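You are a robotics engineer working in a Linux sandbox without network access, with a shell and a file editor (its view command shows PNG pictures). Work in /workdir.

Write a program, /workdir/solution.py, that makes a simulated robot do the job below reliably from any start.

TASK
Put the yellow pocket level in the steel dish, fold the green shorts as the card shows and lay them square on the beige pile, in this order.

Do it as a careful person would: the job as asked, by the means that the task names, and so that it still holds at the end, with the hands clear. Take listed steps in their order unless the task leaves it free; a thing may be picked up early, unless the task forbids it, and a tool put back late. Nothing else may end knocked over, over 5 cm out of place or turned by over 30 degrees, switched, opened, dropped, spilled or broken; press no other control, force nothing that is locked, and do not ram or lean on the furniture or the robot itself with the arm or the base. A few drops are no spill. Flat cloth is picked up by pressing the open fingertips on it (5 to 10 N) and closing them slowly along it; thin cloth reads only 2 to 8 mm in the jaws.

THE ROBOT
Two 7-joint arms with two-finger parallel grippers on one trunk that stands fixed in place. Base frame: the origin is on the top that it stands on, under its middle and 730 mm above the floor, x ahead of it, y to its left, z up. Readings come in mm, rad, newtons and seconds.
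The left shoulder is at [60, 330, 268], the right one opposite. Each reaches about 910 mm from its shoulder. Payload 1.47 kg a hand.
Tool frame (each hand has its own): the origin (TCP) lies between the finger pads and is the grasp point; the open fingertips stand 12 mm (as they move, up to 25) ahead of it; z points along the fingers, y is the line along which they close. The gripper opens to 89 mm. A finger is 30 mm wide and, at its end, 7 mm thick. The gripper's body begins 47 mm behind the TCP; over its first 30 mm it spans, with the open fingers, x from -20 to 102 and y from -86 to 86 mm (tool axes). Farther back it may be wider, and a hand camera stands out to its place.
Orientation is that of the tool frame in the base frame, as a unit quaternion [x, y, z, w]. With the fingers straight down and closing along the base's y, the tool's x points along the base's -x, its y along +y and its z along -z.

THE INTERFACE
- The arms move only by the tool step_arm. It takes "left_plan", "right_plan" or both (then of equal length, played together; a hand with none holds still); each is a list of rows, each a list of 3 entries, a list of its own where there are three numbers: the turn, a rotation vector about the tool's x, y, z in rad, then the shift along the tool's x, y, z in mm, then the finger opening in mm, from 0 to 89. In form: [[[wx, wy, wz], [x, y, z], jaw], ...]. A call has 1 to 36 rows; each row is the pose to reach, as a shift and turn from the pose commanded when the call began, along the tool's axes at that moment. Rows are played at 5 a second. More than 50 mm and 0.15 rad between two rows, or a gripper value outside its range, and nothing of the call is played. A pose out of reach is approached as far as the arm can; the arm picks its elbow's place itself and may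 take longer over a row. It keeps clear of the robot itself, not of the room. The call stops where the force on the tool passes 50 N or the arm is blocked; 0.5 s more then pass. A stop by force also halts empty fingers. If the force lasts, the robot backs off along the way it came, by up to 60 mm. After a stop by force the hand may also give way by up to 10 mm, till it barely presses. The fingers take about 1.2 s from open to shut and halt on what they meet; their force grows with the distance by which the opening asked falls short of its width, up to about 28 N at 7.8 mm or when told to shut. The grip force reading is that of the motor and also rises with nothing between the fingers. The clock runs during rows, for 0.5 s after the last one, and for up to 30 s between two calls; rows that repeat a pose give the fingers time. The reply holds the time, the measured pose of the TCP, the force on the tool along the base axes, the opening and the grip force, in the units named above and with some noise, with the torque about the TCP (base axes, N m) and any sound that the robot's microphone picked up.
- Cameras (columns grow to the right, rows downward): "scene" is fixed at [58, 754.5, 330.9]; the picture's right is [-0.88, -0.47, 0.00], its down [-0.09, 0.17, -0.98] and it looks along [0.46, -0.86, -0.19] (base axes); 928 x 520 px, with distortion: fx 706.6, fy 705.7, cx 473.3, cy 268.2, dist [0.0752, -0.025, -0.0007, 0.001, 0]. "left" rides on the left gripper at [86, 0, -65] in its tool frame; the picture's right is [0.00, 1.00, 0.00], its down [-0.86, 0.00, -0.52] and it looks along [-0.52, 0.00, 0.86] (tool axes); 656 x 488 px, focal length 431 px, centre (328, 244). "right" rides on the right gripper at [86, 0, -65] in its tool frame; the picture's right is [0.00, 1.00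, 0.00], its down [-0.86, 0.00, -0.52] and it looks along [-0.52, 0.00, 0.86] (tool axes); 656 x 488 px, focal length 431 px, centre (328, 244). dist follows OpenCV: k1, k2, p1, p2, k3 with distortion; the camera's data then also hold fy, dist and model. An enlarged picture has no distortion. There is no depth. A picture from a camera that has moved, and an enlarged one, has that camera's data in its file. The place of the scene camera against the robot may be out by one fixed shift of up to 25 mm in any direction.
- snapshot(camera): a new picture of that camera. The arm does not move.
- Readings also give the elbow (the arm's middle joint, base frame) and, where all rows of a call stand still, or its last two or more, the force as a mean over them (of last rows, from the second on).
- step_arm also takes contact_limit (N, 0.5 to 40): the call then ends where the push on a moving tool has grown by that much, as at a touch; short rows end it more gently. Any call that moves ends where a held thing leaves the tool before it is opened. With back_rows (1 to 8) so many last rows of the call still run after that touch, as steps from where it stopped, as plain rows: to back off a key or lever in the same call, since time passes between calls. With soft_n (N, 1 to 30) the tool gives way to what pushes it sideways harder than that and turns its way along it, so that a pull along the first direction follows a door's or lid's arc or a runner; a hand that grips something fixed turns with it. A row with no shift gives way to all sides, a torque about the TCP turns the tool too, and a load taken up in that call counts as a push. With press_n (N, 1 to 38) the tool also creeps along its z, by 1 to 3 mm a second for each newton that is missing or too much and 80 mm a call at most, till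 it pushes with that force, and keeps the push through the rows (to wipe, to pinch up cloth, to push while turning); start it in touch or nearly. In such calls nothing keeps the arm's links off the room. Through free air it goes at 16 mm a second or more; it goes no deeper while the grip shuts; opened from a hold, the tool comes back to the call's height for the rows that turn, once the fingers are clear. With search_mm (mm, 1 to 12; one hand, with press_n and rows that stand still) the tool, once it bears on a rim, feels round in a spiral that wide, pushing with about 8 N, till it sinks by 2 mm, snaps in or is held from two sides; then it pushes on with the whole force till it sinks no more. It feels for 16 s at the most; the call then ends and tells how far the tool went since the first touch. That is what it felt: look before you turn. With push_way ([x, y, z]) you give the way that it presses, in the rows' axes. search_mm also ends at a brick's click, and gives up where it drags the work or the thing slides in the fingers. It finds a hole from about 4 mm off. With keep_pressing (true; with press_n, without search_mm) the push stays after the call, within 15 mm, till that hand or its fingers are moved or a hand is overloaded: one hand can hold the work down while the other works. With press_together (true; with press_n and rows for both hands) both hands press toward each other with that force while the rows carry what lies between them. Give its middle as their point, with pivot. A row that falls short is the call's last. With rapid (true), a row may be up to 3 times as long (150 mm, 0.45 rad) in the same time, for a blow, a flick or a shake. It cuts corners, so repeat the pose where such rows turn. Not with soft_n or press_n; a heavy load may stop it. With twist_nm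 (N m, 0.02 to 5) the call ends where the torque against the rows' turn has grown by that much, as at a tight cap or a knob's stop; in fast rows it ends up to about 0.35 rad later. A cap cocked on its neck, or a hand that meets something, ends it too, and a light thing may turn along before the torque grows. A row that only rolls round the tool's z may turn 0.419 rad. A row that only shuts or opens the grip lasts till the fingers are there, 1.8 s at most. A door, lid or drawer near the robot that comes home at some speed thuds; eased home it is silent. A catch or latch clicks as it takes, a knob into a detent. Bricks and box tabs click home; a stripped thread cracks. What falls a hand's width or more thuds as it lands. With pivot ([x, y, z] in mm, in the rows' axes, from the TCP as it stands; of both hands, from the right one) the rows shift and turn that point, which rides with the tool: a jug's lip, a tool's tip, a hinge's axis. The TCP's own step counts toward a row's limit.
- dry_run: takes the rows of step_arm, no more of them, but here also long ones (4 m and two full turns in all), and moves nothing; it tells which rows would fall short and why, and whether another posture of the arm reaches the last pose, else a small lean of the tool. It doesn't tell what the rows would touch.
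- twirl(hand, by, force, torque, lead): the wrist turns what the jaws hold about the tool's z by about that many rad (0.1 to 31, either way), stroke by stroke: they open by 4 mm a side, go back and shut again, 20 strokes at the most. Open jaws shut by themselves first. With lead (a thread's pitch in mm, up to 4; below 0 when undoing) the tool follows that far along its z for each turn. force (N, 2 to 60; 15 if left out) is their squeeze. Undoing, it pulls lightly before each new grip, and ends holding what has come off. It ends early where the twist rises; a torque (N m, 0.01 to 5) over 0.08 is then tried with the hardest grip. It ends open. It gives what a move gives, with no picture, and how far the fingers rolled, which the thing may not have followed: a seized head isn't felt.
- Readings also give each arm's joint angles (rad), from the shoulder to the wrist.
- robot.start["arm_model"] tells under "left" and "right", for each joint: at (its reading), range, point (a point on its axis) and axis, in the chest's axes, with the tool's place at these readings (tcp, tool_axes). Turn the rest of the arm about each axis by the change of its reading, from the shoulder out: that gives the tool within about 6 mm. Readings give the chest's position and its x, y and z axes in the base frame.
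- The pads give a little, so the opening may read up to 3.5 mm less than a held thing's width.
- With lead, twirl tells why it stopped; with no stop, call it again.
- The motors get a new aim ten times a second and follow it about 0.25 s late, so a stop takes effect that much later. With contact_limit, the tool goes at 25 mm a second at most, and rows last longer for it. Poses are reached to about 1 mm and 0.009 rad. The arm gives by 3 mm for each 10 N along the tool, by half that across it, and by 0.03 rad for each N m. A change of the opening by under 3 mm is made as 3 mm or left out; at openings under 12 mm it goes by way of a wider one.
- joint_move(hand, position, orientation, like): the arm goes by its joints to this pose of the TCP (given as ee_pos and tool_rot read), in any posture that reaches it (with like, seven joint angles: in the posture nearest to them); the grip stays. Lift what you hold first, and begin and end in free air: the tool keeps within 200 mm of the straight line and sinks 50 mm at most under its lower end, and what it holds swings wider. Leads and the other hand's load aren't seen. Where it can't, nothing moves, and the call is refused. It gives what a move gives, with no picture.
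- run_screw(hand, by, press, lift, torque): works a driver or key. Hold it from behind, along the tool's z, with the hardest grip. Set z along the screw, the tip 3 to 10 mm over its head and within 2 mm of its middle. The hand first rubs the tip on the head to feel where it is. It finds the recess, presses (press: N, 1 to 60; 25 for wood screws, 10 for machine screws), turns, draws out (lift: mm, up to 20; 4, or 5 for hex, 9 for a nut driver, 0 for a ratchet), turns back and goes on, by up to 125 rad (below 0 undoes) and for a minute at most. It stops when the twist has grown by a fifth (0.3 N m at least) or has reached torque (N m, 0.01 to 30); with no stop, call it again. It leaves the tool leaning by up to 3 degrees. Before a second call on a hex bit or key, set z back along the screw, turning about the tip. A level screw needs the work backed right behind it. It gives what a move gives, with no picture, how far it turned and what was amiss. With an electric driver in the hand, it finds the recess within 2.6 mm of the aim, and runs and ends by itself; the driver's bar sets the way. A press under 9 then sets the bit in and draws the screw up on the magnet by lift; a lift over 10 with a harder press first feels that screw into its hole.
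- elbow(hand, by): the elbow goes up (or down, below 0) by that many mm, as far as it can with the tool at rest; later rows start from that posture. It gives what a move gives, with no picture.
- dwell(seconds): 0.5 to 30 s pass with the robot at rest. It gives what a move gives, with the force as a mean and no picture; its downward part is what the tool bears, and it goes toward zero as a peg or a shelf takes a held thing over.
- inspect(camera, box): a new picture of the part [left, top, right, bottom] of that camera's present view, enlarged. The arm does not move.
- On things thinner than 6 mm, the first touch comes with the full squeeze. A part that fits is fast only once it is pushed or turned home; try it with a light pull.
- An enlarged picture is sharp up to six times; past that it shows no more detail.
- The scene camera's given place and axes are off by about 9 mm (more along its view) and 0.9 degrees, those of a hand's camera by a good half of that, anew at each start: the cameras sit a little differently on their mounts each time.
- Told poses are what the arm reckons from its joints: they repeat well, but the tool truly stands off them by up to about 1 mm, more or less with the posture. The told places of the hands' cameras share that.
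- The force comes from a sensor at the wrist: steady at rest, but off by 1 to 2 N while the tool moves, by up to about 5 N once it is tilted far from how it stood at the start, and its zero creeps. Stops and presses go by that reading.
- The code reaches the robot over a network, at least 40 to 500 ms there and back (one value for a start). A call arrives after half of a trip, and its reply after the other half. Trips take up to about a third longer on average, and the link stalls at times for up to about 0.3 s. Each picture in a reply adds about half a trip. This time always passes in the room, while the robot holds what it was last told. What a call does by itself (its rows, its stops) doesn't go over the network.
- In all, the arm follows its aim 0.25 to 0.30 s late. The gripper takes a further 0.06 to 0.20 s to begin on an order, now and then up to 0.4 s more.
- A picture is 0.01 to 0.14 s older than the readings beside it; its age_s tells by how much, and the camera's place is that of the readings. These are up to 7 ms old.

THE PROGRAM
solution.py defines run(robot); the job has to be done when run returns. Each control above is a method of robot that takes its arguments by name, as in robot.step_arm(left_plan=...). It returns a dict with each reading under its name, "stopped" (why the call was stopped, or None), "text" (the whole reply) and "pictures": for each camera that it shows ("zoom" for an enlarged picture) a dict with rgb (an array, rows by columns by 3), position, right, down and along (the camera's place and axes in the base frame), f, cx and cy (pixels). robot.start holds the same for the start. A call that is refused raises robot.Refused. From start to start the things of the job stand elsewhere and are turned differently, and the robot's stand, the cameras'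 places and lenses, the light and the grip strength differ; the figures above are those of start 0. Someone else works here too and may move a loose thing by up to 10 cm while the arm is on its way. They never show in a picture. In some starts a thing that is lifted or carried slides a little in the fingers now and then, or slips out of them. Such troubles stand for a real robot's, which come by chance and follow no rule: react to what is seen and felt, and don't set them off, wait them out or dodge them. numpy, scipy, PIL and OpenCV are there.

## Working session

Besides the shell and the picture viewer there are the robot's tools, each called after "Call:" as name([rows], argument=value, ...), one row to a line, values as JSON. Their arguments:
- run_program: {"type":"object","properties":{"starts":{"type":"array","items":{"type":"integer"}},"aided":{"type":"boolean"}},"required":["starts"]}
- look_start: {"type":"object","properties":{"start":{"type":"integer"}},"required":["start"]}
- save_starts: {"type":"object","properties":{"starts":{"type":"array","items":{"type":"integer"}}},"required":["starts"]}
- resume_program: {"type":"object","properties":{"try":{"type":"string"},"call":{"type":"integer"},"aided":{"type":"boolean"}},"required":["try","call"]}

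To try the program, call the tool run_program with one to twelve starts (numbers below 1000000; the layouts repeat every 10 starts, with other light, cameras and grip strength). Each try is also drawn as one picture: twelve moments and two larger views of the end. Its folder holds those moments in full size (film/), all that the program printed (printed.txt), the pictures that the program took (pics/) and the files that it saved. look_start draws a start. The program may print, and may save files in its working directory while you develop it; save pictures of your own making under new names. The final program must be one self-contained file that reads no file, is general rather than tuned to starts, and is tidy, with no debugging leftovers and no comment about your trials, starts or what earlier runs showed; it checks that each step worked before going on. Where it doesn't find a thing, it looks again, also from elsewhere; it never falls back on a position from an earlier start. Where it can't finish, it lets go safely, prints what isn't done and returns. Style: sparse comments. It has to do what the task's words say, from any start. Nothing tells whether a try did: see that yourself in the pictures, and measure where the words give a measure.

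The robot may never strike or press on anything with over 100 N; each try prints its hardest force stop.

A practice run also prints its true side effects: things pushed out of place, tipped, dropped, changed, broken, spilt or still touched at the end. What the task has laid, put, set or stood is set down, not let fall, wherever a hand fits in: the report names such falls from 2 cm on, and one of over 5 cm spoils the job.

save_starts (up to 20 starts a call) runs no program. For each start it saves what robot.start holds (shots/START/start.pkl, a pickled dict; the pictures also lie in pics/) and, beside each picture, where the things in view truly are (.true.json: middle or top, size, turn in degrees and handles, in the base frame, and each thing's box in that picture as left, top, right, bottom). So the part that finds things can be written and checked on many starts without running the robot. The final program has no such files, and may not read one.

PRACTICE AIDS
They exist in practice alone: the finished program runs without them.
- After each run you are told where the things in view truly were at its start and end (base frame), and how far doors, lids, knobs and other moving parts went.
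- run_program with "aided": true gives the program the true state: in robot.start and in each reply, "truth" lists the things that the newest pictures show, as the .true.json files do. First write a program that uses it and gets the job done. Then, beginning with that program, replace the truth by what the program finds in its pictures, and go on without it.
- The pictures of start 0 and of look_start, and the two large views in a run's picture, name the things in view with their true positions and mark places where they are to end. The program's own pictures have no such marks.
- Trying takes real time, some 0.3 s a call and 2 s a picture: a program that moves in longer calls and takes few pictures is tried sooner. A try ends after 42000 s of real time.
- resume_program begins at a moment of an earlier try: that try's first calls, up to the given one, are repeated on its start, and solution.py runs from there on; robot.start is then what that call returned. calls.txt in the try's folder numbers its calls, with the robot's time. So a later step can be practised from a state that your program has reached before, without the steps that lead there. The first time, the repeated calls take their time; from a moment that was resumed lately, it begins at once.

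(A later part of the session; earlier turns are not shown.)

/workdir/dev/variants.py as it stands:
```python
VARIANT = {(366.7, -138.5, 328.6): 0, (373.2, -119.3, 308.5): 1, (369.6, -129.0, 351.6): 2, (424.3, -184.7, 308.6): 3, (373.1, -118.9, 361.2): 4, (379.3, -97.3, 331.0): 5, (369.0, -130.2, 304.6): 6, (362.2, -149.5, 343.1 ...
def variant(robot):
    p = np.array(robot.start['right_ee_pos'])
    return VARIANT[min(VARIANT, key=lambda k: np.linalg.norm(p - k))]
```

```bash
cd /workdir; ls; wc -l src/*.py; cat build.py; cat src/a_geo.py
```

```text
__pycache__
build.py
dev
pics
runs
shots
solution.py
src
start0
tmp
  137 src/a_geo.py
  157 src/b_see.py
   99 src/c_cloth.py
  227 src/d_arms.py
  189 src/e_site.py
  518 src/f_job.py
    6 src/variants.py
  121 src/z_dev.py
 1454 total
import sys,re,ast
parts=['a_geo','b_see','c_cloth','d_arms','e_site','f_job']
s=''.join(open(f'/workdir/src/{p}.py').read() for p in parts)
mode=sys.argv[1]
if mode=='final':
    s=''.join(l for l in s.splitlines(True) if not l.rstrip().endswith('#dev'))
    assert not re.search(r'\bV\.get|GHOST|pressing\(|\blog\(',s.replace('np.log(','')), re.findall(r'.*(?:V\.get|GHOST|pressing\(|[^.]\blog\().*',s)
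else:
    s+=open('/workdir/src/z_dev.py').read()+open('/workdir/src/variants.py').read()
    if mode=='ghost': s=s.replace('\nGHOST = False','\nGHOST = True').replace('\nATTEMPTS = 2','\nATTEMPTS = 1')
ast.parse(s)
open('/workdir/solution.py','w').write(s); print('ok',len(s.splitlines()))
"""Puts the pocket level in the dish, then spreads and folds the shorts and lays them on the pile.

Lengths are in mm and angles in degrees, in the robot's base frame.
"""
from collections import namedtuple
from contextlib import suppress

import cv2
import numpy as np
from scipy.optimize import least_squares
from scipy.spatial import cKDTree
from scipy.spatial.transform import Rotation as Rot

HANDS = ("left", "right")
OTHER = {"left": "right", "right": "left"}
SIDE = {"left": 1.0, "right": -1.0}
CAMERA_AT = np.array([86.0, 0.0, -65.0])
CAMERA_TILT = 31.15
WRIST, WRIST_OFFSET, WRIST_RANGE = 247.0, 76.0, (142.0, 632.0)
DOWN = np.array([0.0, 0.0, -1.0])
OPEN = 89.0
SAFE = 300.0
WORK_DEPTH = 590.0

LEVEL = np.array([80.0, 18.0, 31.0])
DISH = np.array([130.0, 100.0, 20.0])
CARD = np.array([160.0, 420.0])
CARD_LEAN = 0.62
PILE_TOP = 32.0
# Outline of a folded pair from the corner where its two folds meet: x toward the waistband, y to the left.
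FOLDED = np.array([[0, 0], [-12, -265], [15, -281], [45, -290], [160, -306], [180, -300], [193, -286], [193, -210],
                   [212, -201], [248, -200], [264, -188], [266, 0]], float)
# Where the folded shorts' weight rests and how widely, and where along their left edge they may be gripped.
DRAG_CENTRE, DRAG_GYRATION = np.array([112.0, -125.0]), 150.0
DRAG_GRIPS, DRAG_INSET = (40.0, 170.0), 22.0


class Trouble(Exception):
    """A step did not come out as it should; the job can be taken up again."""


# Geometry

def wrap(deg):
    return (deg + 180.0) % 360.0 - 180.0


def norm(v):
    return np.linalg.norm(v, axis=-1)


def unit(v):
    v = np.asarray(v, float)
    return v / (norm(v) + 1e-12)


def perp(v):
    return np.array([-v[1], v[0]])


def angle(v):
    return float(np.degrees(np.arctan2(v[1], v[0])))


def way(deg):
    return np.array([np.cos(np.radians(deg)), np.sin(np.radians(deg))])


def at(xy, z):
    return np.array([xy[0], xy[1], z], float)


def turn(axis, deg):
    return Rot.from_euler(axis, deg, degrees=True).as_matrix()


def tool(heading):
    """Fingers straight down, with the camera on the `heading` side."""
    return turn("z", heading) @ np.diag([1.0, -1.0, -1.0])


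def swung(R, toward, deg):
    """R with the fingertips swung toward a level direction."""
    return Rot.from_rotvec(np.radians(deg) * at(-perp(unit(toward)), 0)).as_matrix() @ R


def split(R):
    """The heading of a tool orientation and the rotation vector that swings it from straight down."""
    swing = Rot.align_vectors([R[:, 2]], [DOWN])[0]
    return angle(swing.inv().apply(R[:, 0])), swing.as_rotvec()


class Frame:
    """A place and a direction on the table."""

    def __init__(self, origin, yaw):
        self.origin, self.yaw = np.array(origin[:2], float), float(yaw)
        self.axes = np.array([way(yaw), way(yaw + 90)])

    def out(self, local):
        return self.origin + np.asarray(local, float) @ self.axes

    def into(self, points):
        return (np.asarray(points, float) - self.origin) @ self.axes.T

    def beyond(self, points, size):
        """Signed distance of points from a box of that size centred here."""
        q = np.abs(self.into(points)) - np.asarray(size)[:2] / 2
        return norm(np.maximum(q, 0)) + np.minimum(q.max(-1), 0)


def resampled(polygon, step=2.0):
    ring = np.vstack([polygon, polygon[:1]])
    s = np.r_[0, np.cumsum(norm(np.diff(ring, axis=0)))]
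    t = np.arange(0, s[-1], step)
    return np.stack([np.interp(t, s, ring[:, k]) for k in (0, 1)], 1)


def area(polygon):
    return cv2.contourArea(np.float32(polygon), True)


def middle(polygon):
    m = cv2.moments(np.float32(polygon))
    return np.array([m["m10"], m["m01"]]) / m["m00"]


def fitted(shape, outline, guess):
    """The frame near `guess` in which a shape lies best on an outline, and the typical distance left."""
    tree, points = cKDTree(outline), resampled(shape, 6.0)

    def miss(p):
        return tree.query(Frame(p[:2], p[2]).out(points))[0]

    fit = least_squares(miss, [*guess.origin, guess.yaw], loss="soft_l1", f_scale=3.0, x_scale=[1, 1, 0.3], max_nfev=60)
    return Frame(fit.x[:2], fit.x[2]), float(np.mean(fit.fun))
```

```bash
cd /workdir; cat src/b_see.py
```

```text
# Pictures

class View:
    """A hand camera's picture, with its colours taken relative to the bare table."""

    def __init__(self, picture, shift=(0, 0)):
        self.rgb = np.asarray(picture["rgb"])
        self.R = np.array([picture["right"], picture["down"], picture["along"]], float)
        self.pos = picture["position"] + np.asarray(shift) @ self.R[:2]
        self.f = float(picture["f"])
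        self.c = np.array([picture["cx"], picture["cy"]], float) - 0.5
        im = cv2.GaussianBlur(self.rgb.astype(np.float32), (0, 0), 1.0) + 6
        red, blue, light = np.log(im[..., 0] / im[..., 1]), np.log(im[..., 2] / im[..., 1]), im.mean(-1)
        plain = (np.abs(red) < 0.25) & (np.abs(blue) < 0.25) & (light < 250)
        if plain.sum() < 500:
            plain[:] = True
        plain &= light >= np.percentile(light[plain], 60)
        self.red, self.blue = red - np.median(red[plain]), blue - np.median(blue[plain])
        self.light = light / np.median(light[plain])

    def green(self):
        shade = np.clip(-self.blue - 0.4, 0, 1)
        return ((-self.red - 0.4 * self.blue > 0.1) & (self.red < 0.06 * shade - 0.005) & (self.blue < -0.09)
                & (self.light > 0.2 + 0.12 * self.blue))

    def beige(self):
        return (self.red > 0.03) & (self.blue < -0.1) & (self.blue > -0.75) & (self.light > 0.25)

    def yellow(self):
        return (self.blue < -0.75) & (self.light > 0.3) & ((self.red > 0.03) | (self.light > 0.45))

    def pixel(self, points):
        q = (np.asarray(points, float) - self.pos) @ self.R.T
        return q[..., :2] / np.maximum(q[..., 2:], 1e-3) * self.f + self.c

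    def shows(self, points, z, margin=4):
        px = self.pixel(np.c_[points, np.full(len(points), z)])
        return (px > margin).all(1) & (px < np.array(self.rgb.shape[1::-1]) - 1 - margin).all(1)

    def ray(self, px):
        d = (np.asarray(px, float) - self.c) / self.f
        return np.concatenate([d, np.ones_like(d[..., :1])], -1) @ self.R

    def on_level(self, px, z):
        d = self.ray(px)
        return (self.pos + d * (z - self.pos[2]) / np.minimum(d[..., 2:], -0.1))[..., :2]

    def from_above(self, image, grid, z):
        px = self.pixel(np.dstack([grid, np.full(grid.shape[:2], z)])).astype(np.float32)
        return cv2.remap(image.astype(np.float32), px[..., 0], px[..., 1], cv2.INTER_LINEAR, borderMode=cv2.BORDER_REPLICATE)

    def outlines(self, mask, z):
        """Counter-clockwise outlines of a mask's patches as they lie at height z, the largest first."""
        mask = cv2.morphologyEx(mask.astype(np.uint8), cv2.MORPH_OPEN, np.ones((3, 3)))
        mask = cv2.morphologyEx(mask, cv2.MORPH_CLOSE, np.ones((5, 5)))
        found = []
        for contour in cv2.findContours(mask, cv2.RETR_EXTERNAL, cv2.CHAIN_APPROX_NONE)[0]:
            if cv2.contourArea(contour) > 60:
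                outline = resampled(self.on_level(contour[:, 0], z))
                found.append(outline if area(outline) > 0 else outline[::-1])
        return sorted(found, key=area, reverse=True)


def grid_about(centre, half, step):
    s = np.arange(-half, half + step / 2, step)
    return np.asarray(centre[:2]) + np.dstack(np.meshgrid(s, s))


def find_level(view):
    strong = view.yellow()
    if strong.sum() < 60:
        return None
    lit = view.light > 0.55 * np.percentile(view.light[strong], 90)
    glossy = (view.red > 0.05) & (view.blue < -0.3)
    for mask in ((strong | glossy) & lit, strong & lit):
        labels = cv2.connectedComponents(cv2.morphologyEx(mask.astype(np.uint8), cv2.MORPH_CLOSE, np.ones((7, 7))))[1]
        seeded = np.flatnonzero(np.bincount(labels[strong & lit & (view.red < 0.22)]) > 40)
        for outline in view.outlines(np.isin(labels, seeded[seeded > 0]), LEVEL[2] * 0.6):
            centre, size, yaw = cv2.minAreaRect(np.float32(outline))
            if 62 < max(size) < 118 and 11 < min(size) < 52 and centre[0] > -50 and view.shows(outline, LEVEL[2] * 0.6).all():
                return Frame(centre, yaw if size[0] > size[1] else yaw + 90)
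    return None


def find_dish(view, centre, half):
    """The rectangle of the dish's size whose four sides stand out most from a plain surround."""
    step = 2.0
    grid = grid_about(centre, half + 100, step)
    grey = cv2.GaussianBlur(view.from_above(np.log(view.light), grid, DISH[2]), (0, 0), 0.8)
    slope = np.dstack([cv2.Sobel(grey, cv2.CV_32F, 1, 0), cv2.Sobel(grey, cv2.CV_32F, 0, 1)]) / 8
    slope *= view.shows(grid.reshape(-1, 2), DISH[2]).reshape(grey.shape + (1,))
    tinted = view.from_above(view.green() | view.beige(), grid, DISH[2])
    around = grid_about((0, 0), 100, step)

    def mean_over(image, where):
        return cv2.matchTemplate(np.float32(image), np.float32(where / where.sum()), cv2.TM_CCORR)

    best = 0.0, None
    for yaw in range(0, 180, 5):
        frame = Frame((0, 0), yaw)
        local, off = frame.into(around), frame.beyond(around, DISH)
        sides = []
        for k in (0, 1):
            across = np.minimum(np.abs(slope @ frame.axes[k]), 0.2)
            for sign in (1, -1):
                side = (np.abs(sign * local[..., k] - DISH[k] / 2 + 1) < 4) & (np.abs(local[..., 1 - k]) < DISH[1 - k] / 2 - 12)
                sides.append(mean_over(across, side))
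        score = np.prod(np.maximum(sides, 1e-4), axis=0) ** 0.25
        score -= mean_over(np.minimum(norm(slope), 0.2), (off > 14) & (off < 26)) + 0.1 * mean_over(tinted, off < 0)
        r, c = np.unravel_index(np.argmax(score), score.shape)
        if score[r, c] > best[0]:
            best = score[r, c], Frame(grid[r + len(around) // 2, c + len(around) // 2], yaw)
    log("   dish score %.3f" % best[0])  #dev
    return best[1] if best[0] > 0.07 and norm(best[1].origin) > 110 else None


def find_pile(view):
    for outline in view.outlines(view.beige(), PILE_TOP)[:3]:
        if not 45000 < area(outline) < 90000:
            continue
        guesses = [Frame(middle(outline) - Frame((0, 0), yaw).out(middle(FOLDED)), yaw) for yaw in range(0, 360, 45)]
        frame, miss = min((fitted(FOLDED, outline, guess) for guess in guesses), key=lambda fit: fit[1])
        log("   pile miss %.1f" % miss)  #dev
        if miss < 9:
            return Frame(frame.origin, wrap(frame.yaw))
    return None


def find_card(views):
    """The footprint of the leaning card, from its lines of print."""
    rays = []
    for view in views:
        light = view.rgb.astype(np.float32).mean(-1) + 6
        paper = cv2.morphologyEx(light, cv2.MORPH_CLOSE, np.ones((1, 9)))
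        tinted = cv2.dilate((view.blue < -0.2).astype(np.uint8), np.ones((9, 9))) > 0
        white, depth = (paper * view.light > 0.4 * light) & ~tinted, 1 - light / paper
        ink = white & (depth > max(0.1, 6 * np.median(depth[white]) if white.any() else 0))
        dense = cv2.blur(ink.astype(np.float32), (31, 25)) > 0.08
        count, labels = cv2.connectedComponents(dense.astype(np.uint8))
        for label in range(1, count):
            px = np.argwhere(ink & (labels == label))[:, ::-1]
            if len(px) > 600 and np.ptp(view.on_level(px, 0), axis=0).max() > 210 and view.on_level(px, 0)[:, 0].min() > 300:
                rays.append((view, px))
    if not rays:
        return None
    view, px = max(rays, key=lambda found: len(found[1]))
    low = view.on_level(px, 15)
    yaw = max(np.arange(-30, 30, 0.5), key=lambda a: (np.histogram(low @ way(a), np.arange(0, 1200, 3))[0] ** 2).sum())
    front = np.percentile(low @ way(yaw), 1) - 15
    normal, along = at(way(yaw), -CARD_LEAN), []
    for view, px in rays:
        d = view.ray(px)
        along.append((view.pos + d * ((front - view.pos @ normal) / (d @ normal))[:, None])[:, :2] @ way(yaw + 90))
    right = min(np.percentile(a, 0.5) for a in along) - 25
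    return Frame(Frame((0, 0), yaw).out(np.array([front, right]) + CARD / 2), yaw)
```

```bash
cd /workdir; cat src/c_cloth.py
```

```text
# The shorts' outline

Corner = namedtuple("Corner", "point ahead behind")  # with the ways of its two edges, counter-clockwise


def shorts_in(view, z=6, least=20000):
    outlines = view.outlines(view.green(), z)
    return outlines[0] if outlines and area(outlines[0]) > least else None


def bends(outline, k=12):
    a, b = outline - np.roll(outline, k, 0), np.roll(outline, -k, 0) - outline
    return np.degrees(np.arctan2(a[:, 0] * b[:, 1] - a[:, 1] * b[:, 0], (a * b).sum(1)))


def corner_at(outline, i):
    ahead, behind = (unit(np.diff(outline.take([i + 4 * s, i + 25 * s], 0, mode="wrap"), axis=0)[0]) for s in (1, -1))
    return Corner(outline[i], ahead, behind)


def corner_near(outline, point, reach=25):
    near = norm(outline - point) < reach
    return corner_at(outline, int(np.argmax(np.where(near, bends(outline), -999)))) if near.any() else None


def outermost(outline, direction):
    return corner_near(outline, outline[np.argmax(outline @ way(direction))])


def sharp_bends(outline, least=38):
    bend = bends(outline)
    return np.flatnonzero((bend > least) & (bend >= np.max([np.roll(bend, k) for k in range(-10, 11)], axis=0)))


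def find_waist(outline, direction):
    """The corners, counter-clockwise, of a waistband that lies open on one side of the outline."""
    bend, n, best = bends(outline), len(outline), None
    for i in sharp_bends(outline, 30):
        for j in sharp_bends(outline, 30):
            chord = outline[j] - outline[i]
            inward = perp(unit(chord))
            if not 295 < norm(chord) < 380 or inward @ way(direction) > -0.7:
                continue
            bow = np.abs((outline.take(np.arange(i, i + (j - i) % n), 0, mode="wrap") - outline[i]) @ inward).max()
            seams = min(unit(outline[(i - 55) % n] - outline[i]) @ inward, unit(outline[(j + 55) % n] - outline[j]) @ inward)
            score = bend[i] + bend[j] - bow
            if bow < 42 and seams > 0.7 and (best is None or score > best[0]):
                best = score, (corner_at(outline, i), corner_at(outline, j))


def inside(outline, points):
    contour = np.float32(outline)
    return np.array([cv2.pointPolygonTest(contour, (float(x), float(y)), False) > 0 for x, y in points])


def inner_hems(view, body, seam=0.0):
    """The legs' inner hem corners, left then right, in a frame on the waistband that points away from the legs."""
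    along, across = np.arange(-540.0, -340.0, 2.0), seam + np.arange(-130.0, 131.0, 2.0)
    grid = body.out(np.dstack(np.meshgrid(along, across, indexing="ij")))
    cloth = cv2.medianBlur((view.from_above(view.green(), grid, 4) > 0.5).astype(np.uint8), 5) > 0
    ends = np.where(cloth.any(0), along[cloth.argmax(0)], 0)
    hem = max(np.percentile(ends[side], 20) for side in (across > seam + 40, across < seam - 40))
    bare = across[ends > hem + 34]
    runs = [run for run in np.split(bare, np.flatnonzero(np.diff(bare) > 3) + 1) if len(run)]
    gap = min(runs, key=lambda run: np.abs(run - seam).min()) if runs else [seam]
    strips = [(ends[np.abs(across - edge - side * 26) < 12], edge) for side, edge in ((1, gap[-1]), (-1, gap[0]))]
    if hem > -385 or not all(len(strip) and np.median(strip) < -385 for strip, _ in strips):
        return None
    return np.array([[np.median(strip), edge] for strip, edge in strips])


def folded_edge(outline, yaw):
    """A frame on the far end of the straight edge of shorts that lie leg on leg, pointing to the waist."""
    frame = Frame(middle(outline), yaw)
    for _ in range(4):
        local = frame.into(outline)
        top = np.percentile(local[:, 0], 94)
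        stations = np.arange(top - 260, top - 40, 10)
        edge = [local[np.abs(local[:, 0] - s) < 5, 1].max(initial=-500) for s in stations]
        slope, offset = np.polyfit(stations, edge, 1)
        frame = Frame(frame.out([top, offset + slope * top]), frame.yaw + np.degrees(np.arctan(slope)))
    return frame


def span_at(local, x):
    """The right and left ends of an outline's cross-section."""
    band = local[np.abs(local[:, 0] - x) < 8, 1]
    return (band.min(), band.max()) if len(band) else (0.0, 0.0)



def misfit(outline, frame):
    """How far an outline sticks out beyond a folded pair in that frame, and how far it stays short of one."""
    local, shape = frame.into(outline), resampled(FOLDED)
    beyond = cKDTree(shape).query(local)[0] * ~inside(shape, local)
    short = cKDTree(local).query(shape)[0] * ~inside(local, shape)
    return np.percentile(beyond, 99), np.percentile(short, 99)
```

```bash
cd /workdir; cat src/d_arms.py
```

```text
# The arms

class Chain:
    """One arm's joints and reach."""

    def __init__(self, start, hand):
        model, chest = start["arm_model"][hand], np.array(start["chest position"], float)
        self.side, self.home, self.range = SIDE[hand], np.array(model["at"]), np.array(model["range"])
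        self.points = np.array(model["point"]) + chest
        self.axes = np.array([unit(axis) for axis in model["axis"]])
        self.tcp, self.R = np.array(model["tcp"]) + chest, Rot.from_matrix(np.array(model["tool_axes"]).T).as_matrix()
        self.shoulder = self.points[0]

    def forward(self, q):
        R, t = np.eye(3), np.zeros(3)
        for joint, point in zip(Rot.from_rotvec(self.axes * (q - self.home)[:, None]).as_matrix(), self.points):
            t = t + R @ (point - joint @ point)
            R = R @ joint
        return R @ self.tcp + t, R @ self.R

    def bearing(self, p):
        d = np.asarray(p)[..., :2] - self.shoulder[:2]
        return np.degrees(np.arctan2(d[..., 1], d[..., 0]))

    def spin(self, p, heading):
        """About what the last joint reads."""
        return wrap(heading - self.bearing(p))

    def posture(self, p, R):
        """Joint angles with the elbow up."""
        wrist = p - WRIST * R[:, 2]
        rest = self.side * np.radians([-self.bearing(wrist), 0, 0, 0, 0, 0, self.spin(wrist, split(R)[0])]) + [0, 0, 0, 1.2, 0, 1.2, 0]
        low, high = self.range[:, 0] + 0.06, self.range[:, 1] - 0.06
        rest = np.clip(rest, low + 0.01, high - 0.01)

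        def miss(q):
            tcp, axes = self.forward(q)
            return np.r_[tcp - p, 300 * Rot.from_matrix(axes.T @ R).as_rotvec(), (q - rest) * [0.5, 0.02, 1, 0.02, 0.1, 0.02, 0.05]]

        return least_squares(miss, rest, bounds=(low, high), max_nfev=60).x

    def excess(self, p, pointing):
        """By how much the wrist would be too far from the shoulder or, below 0, too near to it."""
        d = p - WRIST * pointing - self.shoulder
        along = (d * pointing).sum(-1, keepdims=True)
        far = np.hypot(along[..., 0], norm(d - along * pointing) - WRIST_OFFSET) - WRIST_RANGE[1]
        near = norm(d[..., :2]) - WRIST_OFFSET * np.abs(pointing[..., 2]) - WRIST_RANGE[0] + np.maximum(0, 0.15 * d[..., 2])
        return np.where(far > 0, far, np.minimum(near, 0))

    def leaning(self, p, R):
        """The orientation nearest to R with which the arm reaches p."""
        sign, out = np.sign(self.excess(p, R[:, 2])), p[:2] - self.shoulder[:2]
        if sign == 0:
            return R
        low, high = 0.0, 50.0
        for _ in range(8):
            mid = (low + high) / 2
            low, high = (mid, high) if sign * self.excess(p, swung(R, out, sign * mid)[:, 2]) > 0 else (low, mid)
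        return swung(R, out, sign * high)


def aimed(eye, heading):
    """The tool pose that puts its camera at `eye`, looking straight down."""
    R = tool(heading) @ turn("y", CAMERA_TILT)
    return eye - R @ CAMERA_AT, R


def parking(hand):
    return np.array([300, SIDE[hand] * 440, 400]), tool(0), OPEN


class Arms:
    """Moves in the base frame. A goal maps hands to (position, orientation, jaw); None or nothing keeps what is."""

    def __init__(self, robot):
        self.robot, self.last = robot, robot.start
        self.chain = {hand: Chain(robot.start, hand) for hand in HANDS}
        self.jaw = {hand: min(self.gap(hand), OPEN) for hand in HANDS}
        self.told = {hand: self.measured(hand) for hand in HANDS}
        self.wanted = {hand: self.told[hand][1] for hand in HANDS}
        self.camera_shift = {hand: np.zeros(2) for hand in HANDS}

    def measured(self, hand):
        return np.array(self.last[hand + "_ee_pos"], float), Rot.from_quat(self.last[hand + "_tool_rot"]).as_matrix()

    def pos(self, hand):
        return self.told[hand][0].copy()

    def gap(self, hand):
        return float(self.last[hand + "_finger_gap"])

    def force(self, hand):
        return np.array(self.last[hand + "_force"], float)

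    def holds(self, hand):
        return self.jaw[hand] == 0 and self.gap(hand) > 1.5

    def look(self, hand):
        return View(self.robot.snapshot(camera=hand)["pictures"][hand], self.camera_shift[hand])

    def plans(self, poses):
        plans = {}
        for hand, rows in poses.items():
            p0, R0 = self.told[hand]
            plans[hand + "_plan"] = [[Rot.from_matrix(R0.T @ R).as_rotvec().tolist(), (R0.T @ (p - p0)).tolist(), float(jaw)] for p, R, jaw in rows]
        return plans

    def play(self, poses, **options):
        """Plays rows of (position, orientation, jaw) and tells whether they were all reached."""
        for i in range(0, max(map(len, poses.values())), 36):
            part = {hand: rows[i:i + 36] for hand, rows in poses.items()}
            self.last = self.robot.step_arm(**self.plans(part), **options)
            reached = not self.last["stopped"] and "out of reach" not in self.last["text"]
            if not reached: log("   !!", self.last["stopped"], *[l for l in self.last["text"].split("\n") if "reach" in l][:3])  #dev
            for hand, rows in part.items():
                p, R, self.jaw[hand] = rows[-1]
                self.told[hand] = (p, R) if reached and "press_n" not in options else self.measured(hand)
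            if not reached:
                return False
        return True

    def leg(self, hand, start, end, count):
        """Rows between two poses, turning the way round that the last joint allows."""
        chain, rows = self.chain[hand], []
        ends = []
        for p, R, jaw in (start, end):
            heading, swing = split(R)
            wrist = p - WRIST * R[:, 2]
            ends.append(np.r_[p, chain.bearing(wrist) + chain.spin(wrist, heading), swing, jaw])
        for v in np.linspace(*ends, count + 1):
            rows.append((v[:3], chain.leaning(v[:3], Rot.from_rotvec(v[4:7]).as_matrix() @ tool(v[3])), v[7]))
        return rows

    def route(self, goals, step, most_turn):
        """The rows that lead through the goals, and the orientations asked for at the end."""
        hands = sorted({hand for goal in goals for hand in goal})
        asked = {hand: (self.pos(hand), self.wanted[hand], self.jaw[hand]) for hand in hands}
        now, poses = {}, {hand: [] for hand in hands}
        for hand, (p, R, jaw) in asked.items():
            astray = Rot.from_matrix(self.told[hand][1].T @ self.chain[hand].leaning(p, R)).magnitude() > 0.012
            now[hand] = (p, self.told[hand][1] if astray else R, jaw)
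        for goal in goals:
            asked = {hand: [old if new is None else np.array(new, float) for old, new in zip(asked[hand], (*goal.get(hand, ()), None, None, None))]
                     for hand in hands}
            asked = {h: (np.array([*v[0][:2], max(v[0][2], -99 if most_turn == 0.5 else ghost_floor(self, h))]), *v[1:]) for h, v in asked.items()}  #dev
            count = max(1, int(np.ceil(max(norm(asked[hand][0] - now[hand][0]) for hand in hands) / step)))
            for _ in range(12):
                legs = {hand: self.leg(hand, now[hand], asked[hand], count) for hand in hands}
                worst = max(Rot.from_matrix(a[1].T @ b[1]).magnitude() for rows in legs.values() for a, b in zip(rows, rows[1:]))
                if worst <= most_turn:
                    break
                count = min(int(np.ceil(count * worst / most_turn)), 100)
            for hand in hands:
                poses[hand] += legs[hand][1:]
            now = asked
        return poses, {hand: asked[hand][1] for hand in hands}

    def go(self, *goals, step=48.0, hold=0, **options):
        poses, asked = self.route(goals, step, 0.38 if options.get("rapid") else 0.135)
        self.wanted.update(asked)
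        return self.play({hand: rows + rows[-1:] * hold for hand, rows in poses.items()}, **options)

    def lower(self, hand, z, limit):
        """Goes down to a height, or till something is touched."""
        free = self.force(hand)[2]
        if self.go({hand: (at(self.pos(hand), z),)}, contact_limit=limit) or self.last["stopped"]:
            return
        # Close to its own shoulder the arm only gets down in plain rows.
        while self.pos(hand)[2] > z + 1 and self.force(hand)[2] < free + limit / 2:
            if not self.go({hand: (at(self.pos(hand), max(z, self.pos(hand)[2] - 6)),)}, hold=1):
                return

    def reaches(self, *goals):
        poses = self.route(goals, 130, 0.5)[0]
        try:
            text = self.robot.dry_run(**self.plans({hand: rows[:36] for hand, rows in poses.items()}))["text"]
        except self.robot.Refused:
            return True
        if "short" in text: log("   ??", text.replace("\n", " / ")[:330])  #dev
        return "short" not in text

    def ready_for(self, *goals):
        """Whether the hands can go on through the goals, if need be after a change of posture."""
        if self.reaches(*goals):
            return True
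        for hand in goals[0]:
            self.jump(hand, self.pos(hand), self.wanted[hand])
        return self.reaches(*goals)

    def swing(self, hand, p, R):
        """Goes by the joints and tells whether the arm has ended in its usual posture."""
        lean = self.chain[hand].leaning(p, R)
        usual = self.chain[hand].posture(p, lean)
        self.last = self.robot.joint_move(hand=hand, position=p.tolist(), orientation=Rot.from_matrix(lean).as_quat().tolist(), like=usual.tolist())
        self.told[hand], self.wanted[hand] = self.measured(hand), R
        if np.abs(usual - self.last[hand + "_joint angles"])[:5].max() > 0.5: log("   !! posture", hand, np.degrees(usual).round(), np.degrees(self.last[hand + "_joint angles"]).round())  #dev
        return np.abs(usual - self.last[hand + "_joint angles"])[:5].max() < 1.0

    def jump(self, hand, p, R):
        with suppress(self.robot.Refused):
            if not self.swing(hand, p, R):
                self.swing(hand, *parking(hand)[:2])
                self.swing(hand, p, R)
        if norm(self.pos(hand) - p) >= 10: log("   !! refused jump", hand, p)  #dev
        return norm(self.pos(hand) - p) < 10

    def away(self, hand, p, R, distance, by):
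        return norm(self.pos(hand) - p) > distance or Rot.from_matrix(self.wanted[hand].T @ R).magnitude() > by

    def travel(self, goal):
        """Takes empty hands to their goals; long ways lead over a safe height and end in a fresh posture."""
        far = [hand for hand, (p, R, _) in goal.items() if self.away(hand, p, R, 130, 0.6)]
        heights = {hand: SAFE if hand in far else p[2] for hand, (p, _, _) in goal.items()}
        rise = {hand: (at(self.pos(hand), z), None, goal[hand][2]) for hand, z in heights.items() if self.pos(hand)[2] < min(z, SAFE) - 20}
        if rise:
            self.go(rise, step=100, hold=1, rapid=True)
        across = {hand: (at(goal[hand][0], max(goal[hand][0][2], SAFE)), goal[hand][1]) for hand in far}
        for _ in range(2):
            across = {hand: pose for hand, pose in across.items() if self.pos(hand)[2] < 110 or not self.jump(hand, *pose)}
        if across and not self.go(across):
            raise Trouble("a hand can't get to its place")
        rest = {hand: (p, R, jaw) for hand, (p, R, jaw) in goal.items() if self.away(hand, p, R, 4, 0.02) or jaw != self.jaw[hand]}
        if rest and not self.go(rest, step=100, hold=1, rapid=True):
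            raise Trouble("a hand can't get to its place")
        log("   q", *[(h[0], np.degrees(self.last[h + "_joint angles"]).round().astype(int).tolist()) for h in goal if abs(self.pos(h)[2] - 400) > 2])  #dev
```

```bash
cd /workdir; cat src/e_site.py
```

```text
# Room to work

# In a frame of its own: the hands' stations as (x, y, z, heading), the table that the cloth sweeps, and the next grips.
Lay = namedtuple("Lay", "stations cloth then")


def both(x, span, z):
    return {"left": (x, span / 2, z, -90), "right": (x, -span / 2, z, 90)}


def trail_lay(hand):
    s = SIDE[hand]
    stations = [{hand: (0, -s * 130, 650, -s * 90)}, {hand: (0, s * 330, 300, -s * 90)}]
    return Lay(stations, [(-60, -s * 150), (60, -s * 150), (110, s * 150), (-110, s * 150)],
               {**stations[-1], OTHER[hand]: (0, -s * 110, 30, s * 90)})


def diagonal_lay(hand, span=480):
    s = SIDE[hand]
    stations = [both(-295, span, 520), both(-385, min(span, 450), 500), both(-55, span, 260), both(0, span, 75)]
    return Lay(stations, [(20, s * 260), (-370, s * 190), (-260, -s * 30), (-120, -s * 240), (20, -s * 260)],
               {**stations[-1], hand: (-300, s * 150, 30, 0)})


def hem_lay(span=480):
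    stations = [both(260, span, 540), both(450, span, 505), both(330, span, 435), both(150, min(span, 400), 240), both(80, min(span, 350), 90)]
    return Lay(stations, [(470, 190), (250, 240), (60, 200), (60, -200), (250, -240), (470, -190)], both(425, 310, 30))


def waist_lay(span=315):
    stations = [both(-250, span, 560), both(-460, span, 505), both(-445, span, 478), both(0, span, 34)]
    return Lay(stations, [(30, 178), (-200, 240), (-410, 245), (-435, 0), (-410, -245), (-200, -240), (30, -178)],
               {"left": (-395, 0, 30, 0), "right": (-8, 0, 30, 180)})


def loose_lay(hands):
    stations = [{hand: (x, SIDE[hand] * 130 * (len(hands) - 1), z, -SIDE[hand] * 90) for hand in hands} for x, z in ((-300, 420), (-100, 80))]
    return Lay(stations, waist_lay().cloth, {})


def centre_lay(span=430):
    ramp = V.get("ramp", 100)  #dev
    stations = [{"left": (-span / 2, y, z, 0), "right": (span / 2, y, z - drop, 180)}
                for y, z, drop in ((-150, 380, 60), (-250 - ramp, 345, 80), (-240, 285, 80), (0, 34, 0))]
    return Lay(stations, [(-240, 20), (-220, -240 - ramp), (40, -240 - ramp), (250, -240), (250, 20)],
               {"left": (-18, -6, 30, 90), "right": (-25, -190, 30, 90)})


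def half_lay(right=(17, -210)):
    """Ends with the shorts on the outline FOLDED, and with the right hand at `right`."""
    stations = [{"left": (25 + x, -31, z, 90), "right": (right[0] + x, right[1], z, 90)}
                for x, z in ((200, 330), (275, 310), (262, 268), (25, 62), (0, 44))]
    return Lay(stations, [*FOLDED, (310, -200), (310, 0)], {"left": (120, 0, 30, 0)})


def over(value, limit, scale):
    return (np.maximum(value - limit, 0) / scale) ** 2


def filled(polygon, step=60):
    hull = cv2.convexHull(np.float32(polygon))[:, 0]
    grid = grid_about(middle(hull), 420, step).reshape(-1, 2)
    return np.vstack([hull, resampled(hull, step), grid[inside(hull, grid)]])


def turned(vectors, yaws):
    c, s = np.cos(np.radians(yaws)), np.sin(np.radians(yaws))
    return np.stack([c * vectors[..., 0] - s * vectors[..., 1], s * vectors[..., 0] + c * vectors[..., 1]], -1)


def placed(origins, yaws, local):
    """Local points in each of many frames."""
    return origins[:, None] + turned(np.atleast_2d(local), yaws[:, None])


def dragged(yaws, grips, points, steps=6):
    """Origins and directions of the folded shorts as they trail behind a grip that is drawn through the points."""
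    lever = grips - DRAG_CENTRE
    pivot = lever / (norm(lever) ** 2 + DRAG_GYRATION ** 2)[:, None]
    track = [(points[0] - turned(grips, yaws), yaws)]
    for start, end in zip(points, points[1:]):
        shift = (end - start) / steps
        for k in range(1, steps + 1):
            arm = turned(pivot, yaws)
            yaws = yaws + np.degrees(arm[:, 0] * shift[:, 1] - arm[:, 1] * shift[:, 0])
            track.append((start + k * shift - turned(grips, yaws), yaws))
    return track


def ranked(origins, yaws, cost, count=6):
    """The cheapest frames that differ from each other."""
    for _ in range(count):
        best = np.argmin(cost)
        log("   place", origins[best], "%.0f" % yaws[best], "cost %.1f" % cost.min())  #dev
        yield Frame(origins[best], yaws[best])
        cost = np.where((norm(origins - origins[best]) < 35) & (np.abs(yaws - yaws[best]) < 12), np.inf, cost)


class Site:
    """What stands on the table, and what it costs to bring cloth or hands near it."""

    def __init__(self, chain, card, dish, pile):
        self.chain, self.card, self.dish, self.pile = chain, card, dish, pile

    def off_pile(self, points):
        low, high = FOLDED.min(0), FOLDED.max(0)
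        return Frame(self.pile.out((low + high) / 2), self.pile.yaw).beyond(points, high - low)

    def floor(self, xy):
        return PILE_TOP if self.off_pile(xy) < 30 else DISH[2] if self.dish.beyond(xy, DISH) < 35 else 0.0

    def clear(self, xy):
        """Whether a hand can go down there."""
        return (xy[0] < WORK_DEPTH + 45 and self.card.beyond(xy, CARD) > 35 and self.dish.beyond(xy, DISH) > 25 and norm(xy) > 115
                and all(norm(xy - chain.shoulder[:2]) > 125 for chain in self.chain.values()))

    def hindrance(self, points, mind_pile=True):
        cost = over(-self.card.beyond(points, CARD), -15, 8) + over(points[..., 0], WORK_DEPTH + 70, 10)
        cost += over(-self.dish.beyond(points, DISH), -15, 25) + mind_pile * over(-self.off_pile(points), 0, 50)
        cost += over(-points[..., 1], max(370, 70 - self.dish.origin[1]), 25)
        for post in (np.zeros(2), *(chain.shoulder[:2] for chain in self.chain.values())):
            cost += over(-norm(points - post), -70, 20) + over(-norm(points - post), -150, 120)
        return cost.max(-1) + 3 * cost.mean(-1)

    def effort(self, origins, yaws, station):
        places = {hand: placed(origins, yaws, entry)[:, 0] for hand, entry in station.items()}
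        cost = np.zeros(len(origins))
        for hand, (_, _, z, heading) in station.items():
            chain, xy = self.chain[hand], places[hand]
            out = xy - chain.shoulder[:2]
            reach = norm(out) + 1e-6
            p = np.c_[xy, np.full(len(xy), z)]
            upright = chain.excess(p, DOWN)
            lean = np.sign(upright) * np.radians(18 + z / 25)
            leaning = chain.excess(p, np.c_[out * (np.sin(lean) / reach)[:, None], -np.cos(lean)])
            cost += over(np.abs(upright), 0, 25 + z / 5)
            cost += over(leaning * np.sign(upright), 0, 6)
            cost += over(xy[:, 0], WORK_DEPTH, 5) + over(-xy[:, 0], -60, 6) + over(-reach, -140, 6)
            cost += over(-norm(xy), -130, 6) + over(-norm(xy - self.chain[OTHER[hand]].shoulder[:2]), -235, 10)
            cost += over(np.abs(yaws + heading - chain.bearing(xy)), 160, 2)
            if z < SAFE:
                cost += over(-self.card.beyond(xy, CARD), -75, 6)
            if z < 40:
                cost += over(-self.dish.beyond(xy, DISH), -70, 8) + over(-self.off_pile(xy), -45, 15)
            if OTHER[hand] in places:
                other = places[OTHER[hand]] - chain.shoulder[:2]
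                nearest = np.clip((other * out).sum(1) / reach ** 2, 0, 1)[:, None] * out
                cost += over(-norm(other - nearest), -175, 8)
        return cost

    def cost(self, lay, origins, yaws):
        return (sum(self.effort(origins, yaws, station) for station in (*lay.stations, lay.then))
                + self.hindrance(placed(origins, yaws, filled(lay.cloth))))

    def places(self, lay):
        """Frames in which a lay has room, the best first."""
        x, y, yaws = np.mgrid[20:WORK_DEPTH + 1:15, -480:400:15, -48:49:8].reshape(3, -1)
        origins = np.c_[x, y]
        keep = np.argsort(sum(self.effort(origins, yaws, station) for station in (lay.then, lay.stations[1], lay.stations[-1])))[:5000]
        return ranked(origins[keep], yaws[keep], self.cost(lay, origins[keep], yaws[keep]) + (yaws[keep] / 40) ** 2)

    def drag_cost(self, track):
        cost = np.max([self.hindrance(placed(*state, filled(FOLDED)), False) for state in track[::2]], axis=0)
        return cost + (sum(np.abs(b[1] - a[1]) for a, b in zip(track, track[1:])) / 12) ** 2

    def landings(self):
        """Frames in which to lay the last fold down, so that one pull brings it square onto the pile; the best first."""
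        rng, count = np.random.default_rng(0), 3000
        grips = np.c_[rng.uniform(*DRAG_GRIPS, count), np.full(count, -DRAG_INSET)]
        points = [self.pile.out(grips)]
        lengths = rng.uniform(140, 300, count)
        for _ in range(2):
            pulls = np.radians(self.pile.yaw + rng.uniform(60, 150, count))
            points.append(points[-1] - lengths[:, None] * np.c_[np.cos(pulls), np.sin(pulls)])
        track = dragged(np.full(count, self.pile.yaw), grips, points)
        return ranked(*track[-1], self.drag_cost(track) + self.cost(half_lay(), *track[-1]) + lengths / 100)

    def drag(self, start):
        """The grip on shorts that lie in the frame `start`, and their frames on the way onto the pile."""
        along, bend = (v.ravel() for v in np.meshgrid(np.linspace(*DRAG_GRIPS, 30), np.linspace(-0.3, 0.3, 25)))
        grips = np.c_[along, np.full(len(along), -DRAG_INSET)]
        first, last = start.out(grips), self.pile.out(grips)
        via = (first + last) / 2 + bend[:, None] * turned(last - first, 90)
        track = dragged(np.full(len(via), start.yaw), grips, [first, via, last])
        best = np.argmin(self.drag_cost(track) + wrap(track[-1][1] - self.pile.yaw) ** 2 + (bend / 0.2) ** 2)
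        log("   drag", start.origin, "%.1f" % start.yaw, "grip", grips[best], "bend %.2f" % bend[best], "yaws", np.array([s[1][best] for s in track[::3]]), "for %.1f" % self.pile.yaw)  #dev
        return grips[best], [Frame(origins[best], yaws[best]) for origins, yaws in track]
```

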